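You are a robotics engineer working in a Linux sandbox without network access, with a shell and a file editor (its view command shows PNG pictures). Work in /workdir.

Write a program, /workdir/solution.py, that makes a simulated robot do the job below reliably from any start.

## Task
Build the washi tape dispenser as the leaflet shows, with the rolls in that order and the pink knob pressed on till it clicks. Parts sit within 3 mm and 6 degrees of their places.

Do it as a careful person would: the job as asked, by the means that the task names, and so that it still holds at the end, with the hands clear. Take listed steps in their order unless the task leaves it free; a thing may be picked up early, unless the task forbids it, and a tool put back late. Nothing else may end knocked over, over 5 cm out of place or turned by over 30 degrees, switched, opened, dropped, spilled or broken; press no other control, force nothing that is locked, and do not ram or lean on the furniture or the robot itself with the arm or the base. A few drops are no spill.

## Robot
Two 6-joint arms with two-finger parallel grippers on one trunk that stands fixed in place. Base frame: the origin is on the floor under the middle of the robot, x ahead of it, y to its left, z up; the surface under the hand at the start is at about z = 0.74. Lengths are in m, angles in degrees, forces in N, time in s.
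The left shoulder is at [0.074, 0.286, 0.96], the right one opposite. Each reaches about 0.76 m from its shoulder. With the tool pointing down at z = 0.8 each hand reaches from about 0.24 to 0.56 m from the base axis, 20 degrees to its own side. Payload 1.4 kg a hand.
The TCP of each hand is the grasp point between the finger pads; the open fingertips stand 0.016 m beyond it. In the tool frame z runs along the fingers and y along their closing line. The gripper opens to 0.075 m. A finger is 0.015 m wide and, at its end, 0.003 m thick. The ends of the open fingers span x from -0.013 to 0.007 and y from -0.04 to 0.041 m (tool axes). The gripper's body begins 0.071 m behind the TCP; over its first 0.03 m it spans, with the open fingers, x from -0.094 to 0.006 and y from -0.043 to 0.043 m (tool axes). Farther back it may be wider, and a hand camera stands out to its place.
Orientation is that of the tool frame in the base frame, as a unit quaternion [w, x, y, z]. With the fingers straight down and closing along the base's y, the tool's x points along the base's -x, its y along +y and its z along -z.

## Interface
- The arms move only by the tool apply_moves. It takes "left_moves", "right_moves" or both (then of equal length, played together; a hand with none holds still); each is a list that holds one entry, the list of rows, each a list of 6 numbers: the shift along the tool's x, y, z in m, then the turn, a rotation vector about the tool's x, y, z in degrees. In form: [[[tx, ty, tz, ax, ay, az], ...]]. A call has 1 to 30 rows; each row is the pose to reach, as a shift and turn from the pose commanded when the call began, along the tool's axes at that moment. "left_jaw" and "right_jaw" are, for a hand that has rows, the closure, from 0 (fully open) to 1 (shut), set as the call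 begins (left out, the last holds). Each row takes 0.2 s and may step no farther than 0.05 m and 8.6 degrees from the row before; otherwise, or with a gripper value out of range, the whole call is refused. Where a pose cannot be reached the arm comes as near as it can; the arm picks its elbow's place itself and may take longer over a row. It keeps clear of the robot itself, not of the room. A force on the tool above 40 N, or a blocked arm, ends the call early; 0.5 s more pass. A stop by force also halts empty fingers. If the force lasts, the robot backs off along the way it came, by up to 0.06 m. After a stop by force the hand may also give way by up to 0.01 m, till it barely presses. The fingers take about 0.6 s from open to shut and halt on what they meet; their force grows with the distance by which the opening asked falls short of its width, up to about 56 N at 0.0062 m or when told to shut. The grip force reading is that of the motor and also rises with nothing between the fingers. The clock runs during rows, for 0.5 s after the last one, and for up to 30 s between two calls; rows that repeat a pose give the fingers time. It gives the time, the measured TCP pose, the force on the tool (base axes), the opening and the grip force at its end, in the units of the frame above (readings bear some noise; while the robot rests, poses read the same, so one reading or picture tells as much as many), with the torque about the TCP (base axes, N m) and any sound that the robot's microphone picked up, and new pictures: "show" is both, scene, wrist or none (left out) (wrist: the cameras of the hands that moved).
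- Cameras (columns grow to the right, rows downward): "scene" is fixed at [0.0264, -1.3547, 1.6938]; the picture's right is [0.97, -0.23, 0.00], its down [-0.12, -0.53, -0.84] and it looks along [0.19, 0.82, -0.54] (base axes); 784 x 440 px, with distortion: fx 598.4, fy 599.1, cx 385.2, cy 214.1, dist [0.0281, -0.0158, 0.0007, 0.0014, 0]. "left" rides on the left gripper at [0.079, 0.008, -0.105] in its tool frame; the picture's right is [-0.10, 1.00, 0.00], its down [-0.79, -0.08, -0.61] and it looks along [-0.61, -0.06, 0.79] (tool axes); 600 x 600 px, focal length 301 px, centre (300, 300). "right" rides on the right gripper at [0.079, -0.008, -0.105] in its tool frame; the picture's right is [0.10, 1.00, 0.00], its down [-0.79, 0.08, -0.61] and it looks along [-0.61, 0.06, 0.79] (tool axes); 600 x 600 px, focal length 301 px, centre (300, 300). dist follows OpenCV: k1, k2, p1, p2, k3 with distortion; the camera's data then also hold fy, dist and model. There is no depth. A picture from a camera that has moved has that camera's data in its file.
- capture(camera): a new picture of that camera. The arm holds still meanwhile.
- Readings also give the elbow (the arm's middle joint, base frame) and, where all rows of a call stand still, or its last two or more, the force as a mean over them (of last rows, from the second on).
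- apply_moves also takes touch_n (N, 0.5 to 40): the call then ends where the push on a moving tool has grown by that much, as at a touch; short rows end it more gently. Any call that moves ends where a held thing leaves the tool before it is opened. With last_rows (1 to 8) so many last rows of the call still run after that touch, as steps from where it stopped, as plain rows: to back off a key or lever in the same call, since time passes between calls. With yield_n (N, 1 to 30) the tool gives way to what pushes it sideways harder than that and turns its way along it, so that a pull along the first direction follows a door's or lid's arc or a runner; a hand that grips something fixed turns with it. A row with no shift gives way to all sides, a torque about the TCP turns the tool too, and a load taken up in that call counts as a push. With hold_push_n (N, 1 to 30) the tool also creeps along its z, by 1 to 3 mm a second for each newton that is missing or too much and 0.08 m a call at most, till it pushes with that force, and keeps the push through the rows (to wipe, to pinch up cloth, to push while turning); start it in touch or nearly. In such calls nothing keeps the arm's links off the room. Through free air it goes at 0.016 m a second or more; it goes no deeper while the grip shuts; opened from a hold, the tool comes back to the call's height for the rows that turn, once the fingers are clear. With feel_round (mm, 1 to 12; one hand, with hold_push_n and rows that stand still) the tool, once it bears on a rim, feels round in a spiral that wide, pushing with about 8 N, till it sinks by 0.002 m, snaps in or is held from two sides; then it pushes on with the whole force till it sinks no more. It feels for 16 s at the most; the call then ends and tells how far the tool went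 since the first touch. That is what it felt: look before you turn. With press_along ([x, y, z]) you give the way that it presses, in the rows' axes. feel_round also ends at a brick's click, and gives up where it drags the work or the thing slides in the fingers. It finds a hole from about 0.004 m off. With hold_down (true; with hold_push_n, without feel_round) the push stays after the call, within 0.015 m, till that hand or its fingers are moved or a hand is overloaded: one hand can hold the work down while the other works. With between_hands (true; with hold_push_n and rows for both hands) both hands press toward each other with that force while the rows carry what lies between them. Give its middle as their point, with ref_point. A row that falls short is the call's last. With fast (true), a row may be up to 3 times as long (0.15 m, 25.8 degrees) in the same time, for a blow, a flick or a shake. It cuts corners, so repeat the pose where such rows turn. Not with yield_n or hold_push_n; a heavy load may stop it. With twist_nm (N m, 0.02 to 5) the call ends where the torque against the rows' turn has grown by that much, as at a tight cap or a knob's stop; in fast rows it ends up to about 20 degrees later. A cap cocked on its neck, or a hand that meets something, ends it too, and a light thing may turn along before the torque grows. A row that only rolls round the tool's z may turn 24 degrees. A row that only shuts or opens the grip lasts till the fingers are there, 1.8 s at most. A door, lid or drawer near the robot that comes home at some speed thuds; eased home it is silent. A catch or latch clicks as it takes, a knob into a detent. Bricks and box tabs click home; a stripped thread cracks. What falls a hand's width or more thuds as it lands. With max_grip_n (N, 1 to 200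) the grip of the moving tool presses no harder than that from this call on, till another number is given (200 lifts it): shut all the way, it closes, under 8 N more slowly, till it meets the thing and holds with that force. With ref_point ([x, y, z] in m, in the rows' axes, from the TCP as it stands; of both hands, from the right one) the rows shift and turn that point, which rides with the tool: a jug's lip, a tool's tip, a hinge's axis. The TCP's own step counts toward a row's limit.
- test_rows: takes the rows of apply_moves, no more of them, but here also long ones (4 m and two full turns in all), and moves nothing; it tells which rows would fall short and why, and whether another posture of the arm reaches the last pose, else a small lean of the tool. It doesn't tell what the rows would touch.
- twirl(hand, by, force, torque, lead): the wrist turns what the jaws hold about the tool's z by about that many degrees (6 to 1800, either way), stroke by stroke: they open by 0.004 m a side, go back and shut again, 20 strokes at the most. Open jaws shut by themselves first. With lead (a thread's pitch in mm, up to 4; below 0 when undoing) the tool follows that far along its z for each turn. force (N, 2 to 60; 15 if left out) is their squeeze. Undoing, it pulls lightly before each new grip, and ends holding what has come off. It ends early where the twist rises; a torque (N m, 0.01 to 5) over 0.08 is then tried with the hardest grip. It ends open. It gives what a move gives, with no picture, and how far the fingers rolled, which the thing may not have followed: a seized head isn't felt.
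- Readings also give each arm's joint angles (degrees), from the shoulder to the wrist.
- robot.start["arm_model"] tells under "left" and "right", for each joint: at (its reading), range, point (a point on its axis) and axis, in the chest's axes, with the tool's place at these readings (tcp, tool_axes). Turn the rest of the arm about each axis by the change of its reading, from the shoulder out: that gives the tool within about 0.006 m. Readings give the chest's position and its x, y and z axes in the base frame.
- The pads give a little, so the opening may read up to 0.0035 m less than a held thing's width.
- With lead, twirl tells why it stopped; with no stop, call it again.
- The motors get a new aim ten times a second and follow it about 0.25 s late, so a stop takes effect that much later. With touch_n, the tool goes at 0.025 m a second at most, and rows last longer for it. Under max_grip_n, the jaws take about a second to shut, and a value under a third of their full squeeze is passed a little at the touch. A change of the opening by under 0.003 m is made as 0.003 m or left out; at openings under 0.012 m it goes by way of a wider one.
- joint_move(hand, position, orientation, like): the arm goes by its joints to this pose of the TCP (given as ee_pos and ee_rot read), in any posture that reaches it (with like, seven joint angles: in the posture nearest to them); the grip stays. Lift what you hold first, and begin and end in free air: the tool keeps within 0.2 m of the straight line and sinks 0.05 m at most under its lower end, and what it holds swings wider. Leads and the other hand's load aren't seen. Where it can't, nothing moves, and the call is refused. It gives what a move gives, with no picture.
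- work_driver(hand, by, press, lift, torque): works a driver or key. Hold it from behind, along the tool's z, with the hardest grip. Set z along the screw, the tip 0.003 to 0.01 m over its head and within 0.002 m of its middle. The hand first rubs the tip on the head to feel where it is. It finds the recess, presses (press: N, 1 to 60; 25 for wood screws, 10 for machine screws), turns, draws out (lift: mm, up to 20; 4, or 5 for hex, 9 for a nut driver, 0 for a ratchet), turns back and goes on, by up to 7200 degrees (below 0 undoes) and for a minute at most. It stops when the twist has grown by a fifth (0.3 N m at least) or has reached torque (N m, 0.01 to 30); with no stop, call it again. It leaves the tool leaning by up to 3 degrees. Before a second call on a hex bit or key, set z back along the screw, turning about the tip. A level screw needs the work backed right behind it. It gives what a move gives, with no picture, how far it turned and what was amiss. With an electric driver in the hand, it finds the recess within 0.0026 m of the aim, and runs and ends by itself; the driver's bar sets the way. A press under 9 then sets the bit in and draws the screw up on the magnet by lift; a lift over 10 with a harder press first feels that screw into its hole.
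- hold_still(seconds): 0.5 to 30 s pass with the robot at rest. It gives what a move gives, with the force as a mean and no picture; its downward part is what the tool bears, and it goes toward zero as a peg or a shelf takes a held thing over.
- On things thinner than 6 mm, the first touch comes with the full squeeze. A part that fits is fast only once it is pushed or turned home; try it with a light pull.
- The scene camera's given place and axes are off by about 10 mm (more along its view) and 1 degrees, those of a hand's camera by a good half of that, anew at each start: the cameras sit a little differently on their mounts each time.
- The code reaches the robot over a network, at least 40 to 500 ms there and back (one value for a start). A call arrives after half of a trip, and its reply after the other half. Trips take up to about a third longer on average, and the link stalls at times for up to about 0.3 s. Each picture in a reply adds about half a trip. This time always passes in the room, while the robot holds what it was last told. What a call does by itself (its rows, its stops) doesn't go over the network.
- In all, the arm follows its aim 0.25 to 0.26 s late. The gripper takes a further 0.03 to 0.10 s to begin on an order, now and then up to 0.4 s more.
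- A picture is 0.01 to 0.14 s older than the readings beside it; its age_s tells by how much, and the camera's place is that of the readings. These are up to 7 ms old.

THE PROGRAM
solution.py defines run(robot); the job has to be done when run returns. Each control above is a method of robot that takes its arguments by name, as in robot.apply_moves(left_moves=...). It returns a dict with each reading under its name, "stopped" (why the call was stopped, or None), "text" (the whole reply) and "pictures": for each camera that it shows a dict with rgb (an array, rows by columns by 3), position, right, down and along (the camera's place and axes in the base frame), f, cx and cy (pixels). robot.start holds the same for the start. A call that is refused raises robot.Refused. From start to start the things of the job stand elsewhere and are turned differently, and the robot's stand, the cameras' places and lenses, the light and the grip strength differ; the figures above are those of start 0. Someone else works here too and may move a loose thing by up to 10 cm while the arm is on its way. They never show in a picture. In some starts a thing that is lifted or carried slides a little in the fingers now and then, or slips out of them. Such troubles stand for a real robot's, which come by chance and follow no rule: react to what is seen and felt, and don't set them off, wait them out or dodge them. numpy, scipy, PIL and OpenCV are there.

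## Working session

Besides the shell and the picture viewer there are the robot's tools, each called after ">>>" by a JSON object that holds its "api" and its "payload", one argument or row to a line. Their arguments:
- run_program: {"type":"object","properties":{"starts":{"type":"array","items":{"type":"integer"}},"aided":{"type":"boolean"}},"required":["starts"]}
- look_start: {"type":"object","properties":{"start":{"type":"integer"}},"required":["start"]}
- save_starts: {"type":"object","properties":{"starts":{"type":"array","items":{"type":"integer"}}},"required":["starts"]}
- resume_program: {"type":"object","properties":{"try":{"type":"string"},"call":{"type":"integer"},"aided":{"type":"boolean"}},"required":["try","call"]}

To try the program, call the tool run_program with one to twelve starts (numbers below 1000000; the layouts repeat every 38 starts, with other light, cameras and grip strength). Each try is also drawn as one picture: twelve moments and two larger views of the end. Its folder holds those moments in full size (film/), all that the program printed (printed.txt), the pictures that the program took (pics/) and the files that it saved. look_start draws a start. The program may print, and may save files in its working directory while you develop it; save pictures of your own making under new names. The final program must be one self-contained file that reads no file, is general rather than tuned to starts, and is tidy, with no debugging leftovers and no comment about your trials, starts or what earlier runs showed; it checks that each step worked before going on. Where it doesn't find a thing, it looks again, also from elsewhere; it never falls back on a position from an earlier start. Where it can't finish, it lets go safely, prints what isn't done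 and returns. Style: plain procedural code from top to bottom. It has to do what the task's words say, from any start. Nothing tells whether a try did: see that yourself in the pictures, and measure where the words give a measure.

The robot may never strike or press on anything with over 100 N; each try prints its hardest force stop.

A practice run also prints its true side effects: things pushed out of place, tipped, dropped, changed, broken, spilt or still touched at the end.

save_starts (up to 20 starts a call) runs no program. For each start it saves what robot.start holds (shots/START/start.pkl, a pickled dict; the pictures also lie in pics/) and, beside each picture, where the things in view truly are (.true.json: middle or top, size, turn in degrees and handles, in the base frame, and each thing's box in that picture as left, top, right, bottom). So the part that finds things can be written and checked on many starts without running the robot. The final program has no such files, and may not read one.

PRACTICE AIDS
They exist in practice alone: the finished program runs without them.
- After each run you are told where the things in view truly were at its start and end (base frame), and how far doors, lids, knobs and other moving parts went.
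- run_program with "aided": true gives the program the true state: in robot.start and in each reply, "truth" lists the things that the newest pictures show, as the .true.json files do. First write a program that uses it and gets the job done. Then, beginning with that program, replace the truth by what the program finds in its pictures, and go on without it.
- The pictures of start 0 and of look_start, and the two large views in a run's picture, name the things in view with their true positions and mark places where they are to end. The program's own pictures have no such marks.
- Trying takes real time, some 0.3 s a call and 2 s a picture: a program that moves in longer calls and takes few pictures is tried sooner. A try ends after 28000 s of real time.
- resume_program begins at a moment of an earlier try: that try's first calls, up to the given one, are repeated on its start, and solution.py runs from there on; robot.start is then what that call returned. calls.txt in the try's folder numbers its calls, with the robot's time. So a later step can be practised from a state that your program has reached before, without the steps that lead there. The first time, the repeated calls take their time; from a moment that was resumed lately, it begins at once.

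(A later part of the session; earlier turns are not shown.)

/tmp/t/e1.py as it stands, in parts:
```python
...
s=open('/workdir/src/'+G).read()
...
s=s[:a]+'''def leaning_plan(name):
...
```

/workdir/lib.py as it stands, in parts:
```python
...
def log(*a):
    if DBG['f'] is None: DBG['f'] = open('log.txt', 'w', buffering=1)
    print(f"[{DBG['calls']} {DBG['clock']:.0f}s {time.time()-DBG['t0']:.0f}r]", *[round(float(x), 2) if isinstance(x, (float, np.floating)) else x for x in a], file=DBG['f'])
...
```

View /workdir/v/m.jpg

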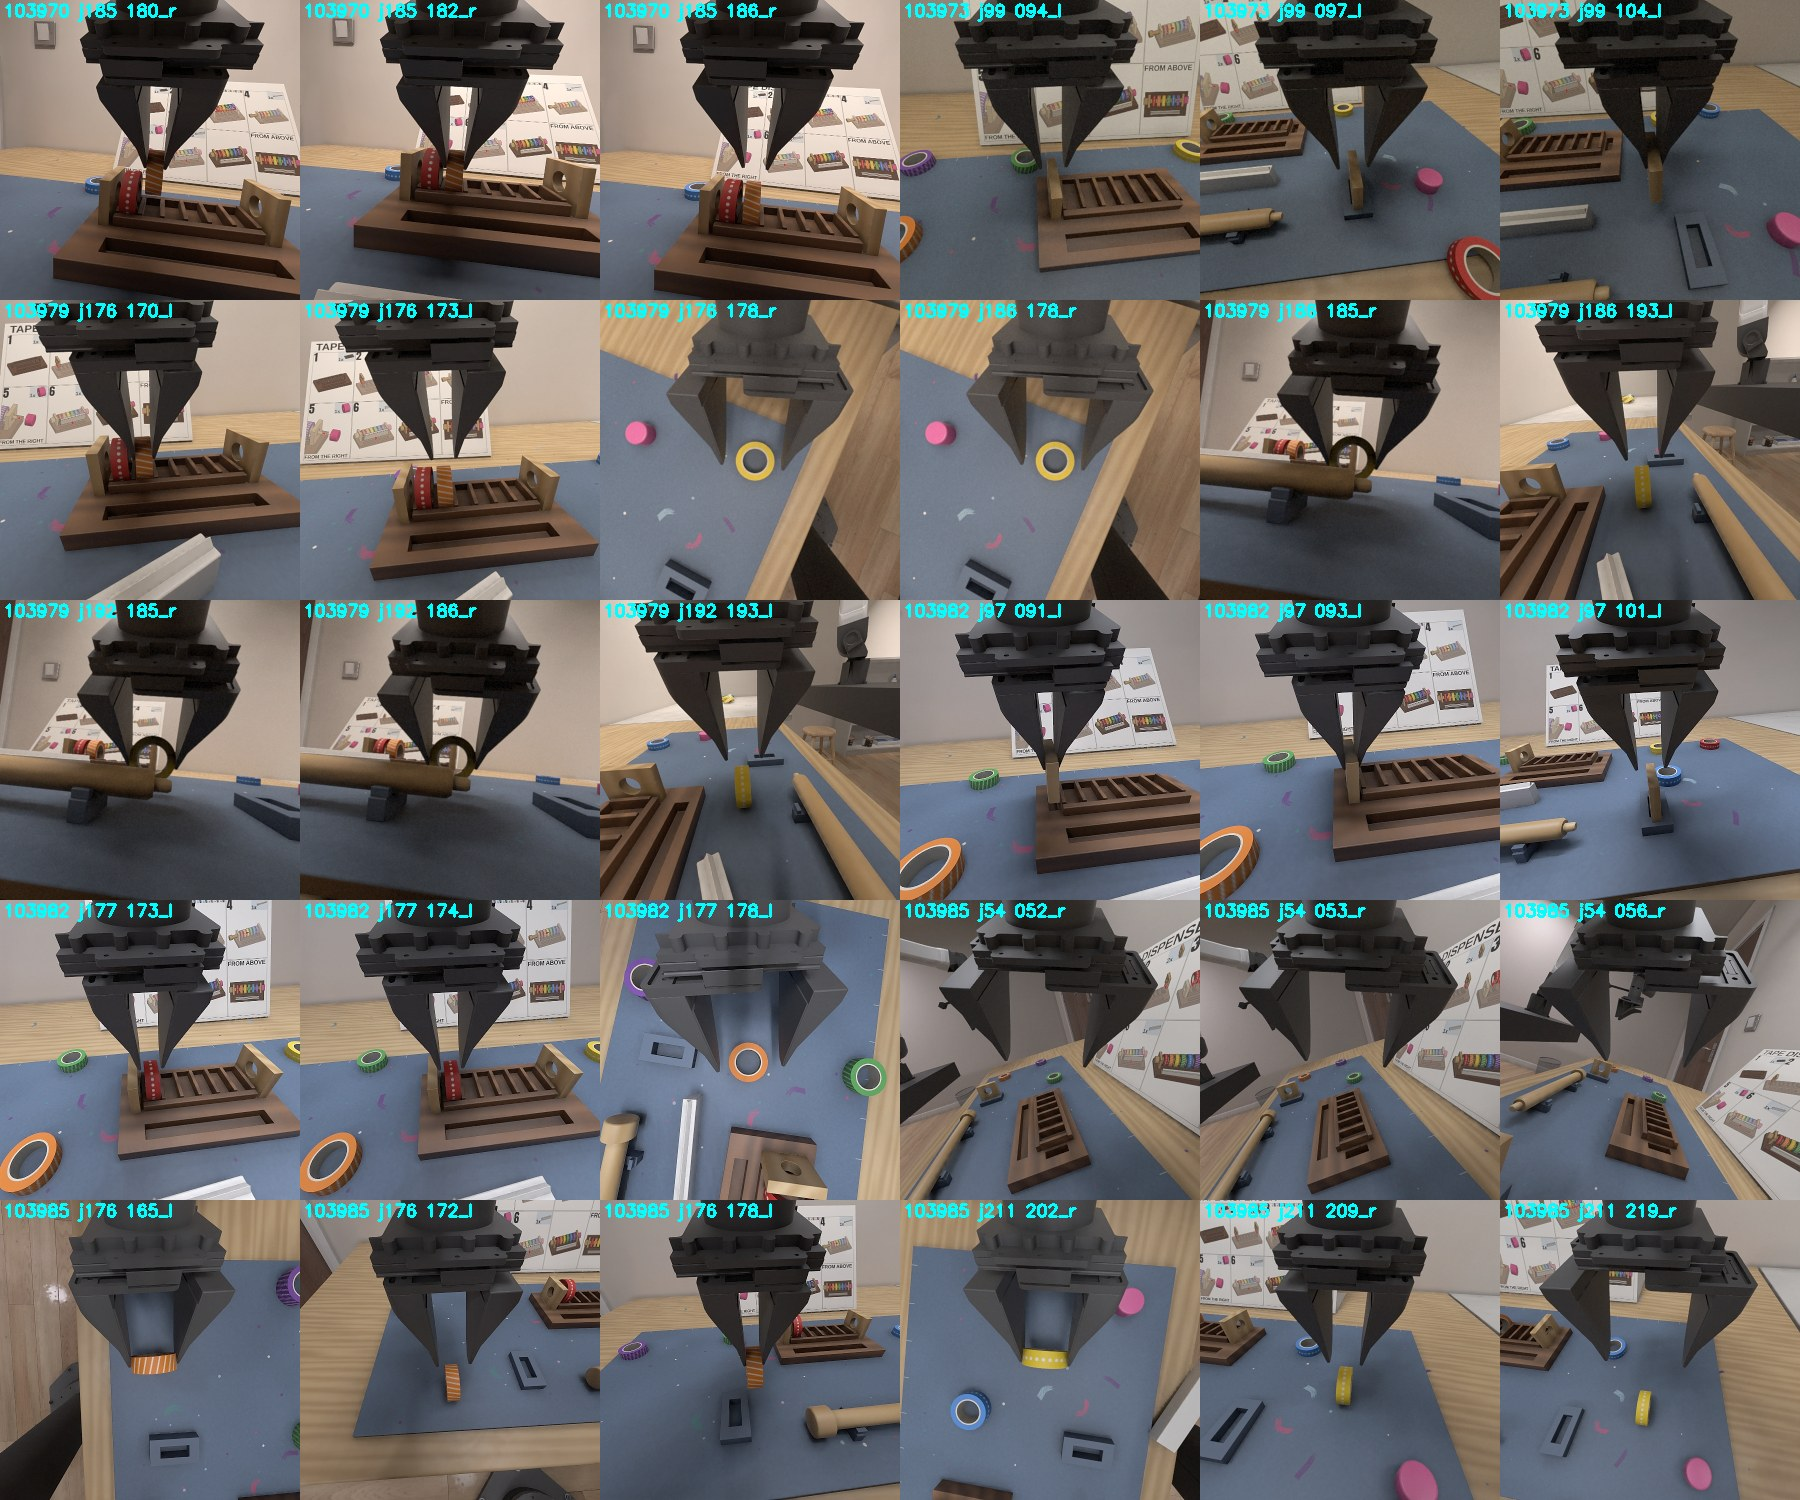

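```bash
cd /workdir && d=runs/069_start93010; paste <(grep VIEW $d/log.txt | sed 's/^\[//' | awk '{print $1,$5,$6}') <(ls $d/pics | grep png | grep -v "^000" ) | awk 'NR<6||NR%9==0'; grep -c VIEW $d/log.txt; ls $d/pics | grep png | wc -l; grep joint $d/calls.txt; grep -B1 -A1 FAILED $d/log.txt | cut -c1-150
```

```text
5 0 left	006_left.png
7 1 left	009_left.png
9 2 left	011_left.png
11 3 left	015_left.png
15 4 left	019_left.png
25 8 left	029_left.png
46 17 right	053_right.png
72 26 left	085_left.png
99 35 left	117_left.png
137 44 left	161_left.png
182 53 left	201_left.png
229 62 right	247_left.png
265 71 left	291_left.png
308 80 right	329_left.png
344 89 left	379_left.png
378 98 right	400_left.png
	428_right.png
106
118
1 0.9 s joint_move
2 2.0 s joint_move
221 553.2 s joint_move
222 554.8 s joint_move
402 954.5 s joint_move
422 994.5 s joint_move
424 997.2 s joint_move
[217 543s 903r] width 44.2 45.0
[220 552s 911r] FAILED the green slipped out of the fingers
[227 564s 920r] VIEW 61 right
```

```bash
cd /workdir && python3 - <<'E'
import cv2,glob,numpy as np,os,re
d='runs/069_start93010'
P=sorted(glob.glob(d+'/pics/*_left.png')+glob.glob(d+'/pics/*_right.png'))
S=np.array([cv2.resize(cv2.imread(p)[::-1,::-1],(40,40),interpolation=cv2.INTER_AREA).astype(float) for p in P])
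out=[]
for l in open(d+'/log.txt'):
    m=re.match(r'\[(\d+) (\d+)s.*VIEW (\d+)',l)
    if m:
        v=cv2.resize(cv2.imread(f'{d}/v{int(m[3]):03d}.jpg'),(40,40),interpolation=cv2.INTER_AREA)
        k=abs(S-v).mean((1,2,3)).argmin(); out.append((int(m[1]),int(os.path.basename(P[k])[:3])-int(m[1])))
print(out)
E
```

```text
[(5, 1), (7, 2), (9, 2), (11, 4), (15, 5), (17, 6), (19, 7), (21, 8), (25, 9), (27, 10), (30, 11), (33, 12), (35, 13), (37, 14), (39, 14), (41, 15), (44, 16), (46, 17), (48, 17), (50, 18), (54, 19), (59, 20), (62, 21), (64, 21), (67, 22), (70, 22), (72, 23), (75, 23), (78, 24), (80, 24), (83, 24), (86, 25), (91, 26), (94, 26), (96, 27), (99, 27), (103, 28), (109, 29), (116, 30), (118, 30), (126, 31), (129, 32), (131, 32), (134, 32), (137, 33), (145, 34), (151, 34), (157, 35), (160, 35), (162, 36), (165, 36), (169, 36), (175, 37), (182, 38), (189, 38), (192, 38), (194, 39), (197, 39), (200, 39), (207, 40), (214, 40), (227, 41), (229, 41), (231, 42), (235, 42), (240, 42), (243, 43), (245, 43), (248, 43), (252, 43), (258, 44), (265, 44), (267, 44), (272, 45), (275, 45), (277, 45), (280, 45), (284, 45), (293, 46), (300, 46), (308, 47), (315, 47), (320, 48), (323, 48), (325, 48), (328, 48), (331, 48), (338, 49), (341, 49), (344, 49), (349, 49), (352, 49), (354, 49), (356, 49), (358, 49), (360, 49), (365, 50), (372, 50), (378, 50), (383, 50), (391, 51), (408, 52), (413, 52), (416, 52), (418, 52), (421, 52)]
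```

```bash
cd /workdir && python3 - <<'E'
import cv2,glob,numpy as np,os
rows=[]
for d in sorted(glob.glob('runs/075_*')):
    J=[int(l.split()[0]) for l in open(d+'/calls.txt') if 'joint_move' in l]
    n=len(open(d+'/calls.txt').readlines())
    P=sorted(glob.glob(d+'/pics/*_left.png')+glob.glob(d+'/pics/*_right.png')); num=lambda p:int(os.path.basename(p)[:3])
    total=num(P[-1])-(J[-2]-1)
    ev=[]
    for j in J[2:-3]:
        if not ev or j-ev[-1]>7: ev.append(j)
    for j in ev:
        if j==54: continue
        t=j+total*np.interp(j/n,[0,.06,.165,.34,.5,.66,.82,1],[0,9,22,34,40,45,49,52])/52
        b=[p for p in P if num(p)<t][-3:]; a=[p for p in P if num(p)>=t][:4]
        ims=[]
        for p in b+a:
            im=cv2.resize(cv2.imread(p)[::-1,::-1][130:,40:560],(260,200),interpolation=cv2.INTER_AREA); im=(255*(im/255.)**0.75).astype(np.uint8)
            cv2.putText(im,f"{d[-6:]} {os.path.basename(p)[:5]}",(3,16),0,0.55,(255,255,0),2); ims.append(im)
        while len(ims)<7: ims.append(ims[0]*0)
        rows.append(np.hstack(ims))
print(len(rows))
cv2.imwrite('v/m.jpg',np.vstack(rows[:9]),[1,88]); cv2.imwrite('v/m2.jpg',np.vstack(rows[9:]),[1,88])
E
```

```text
17
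```

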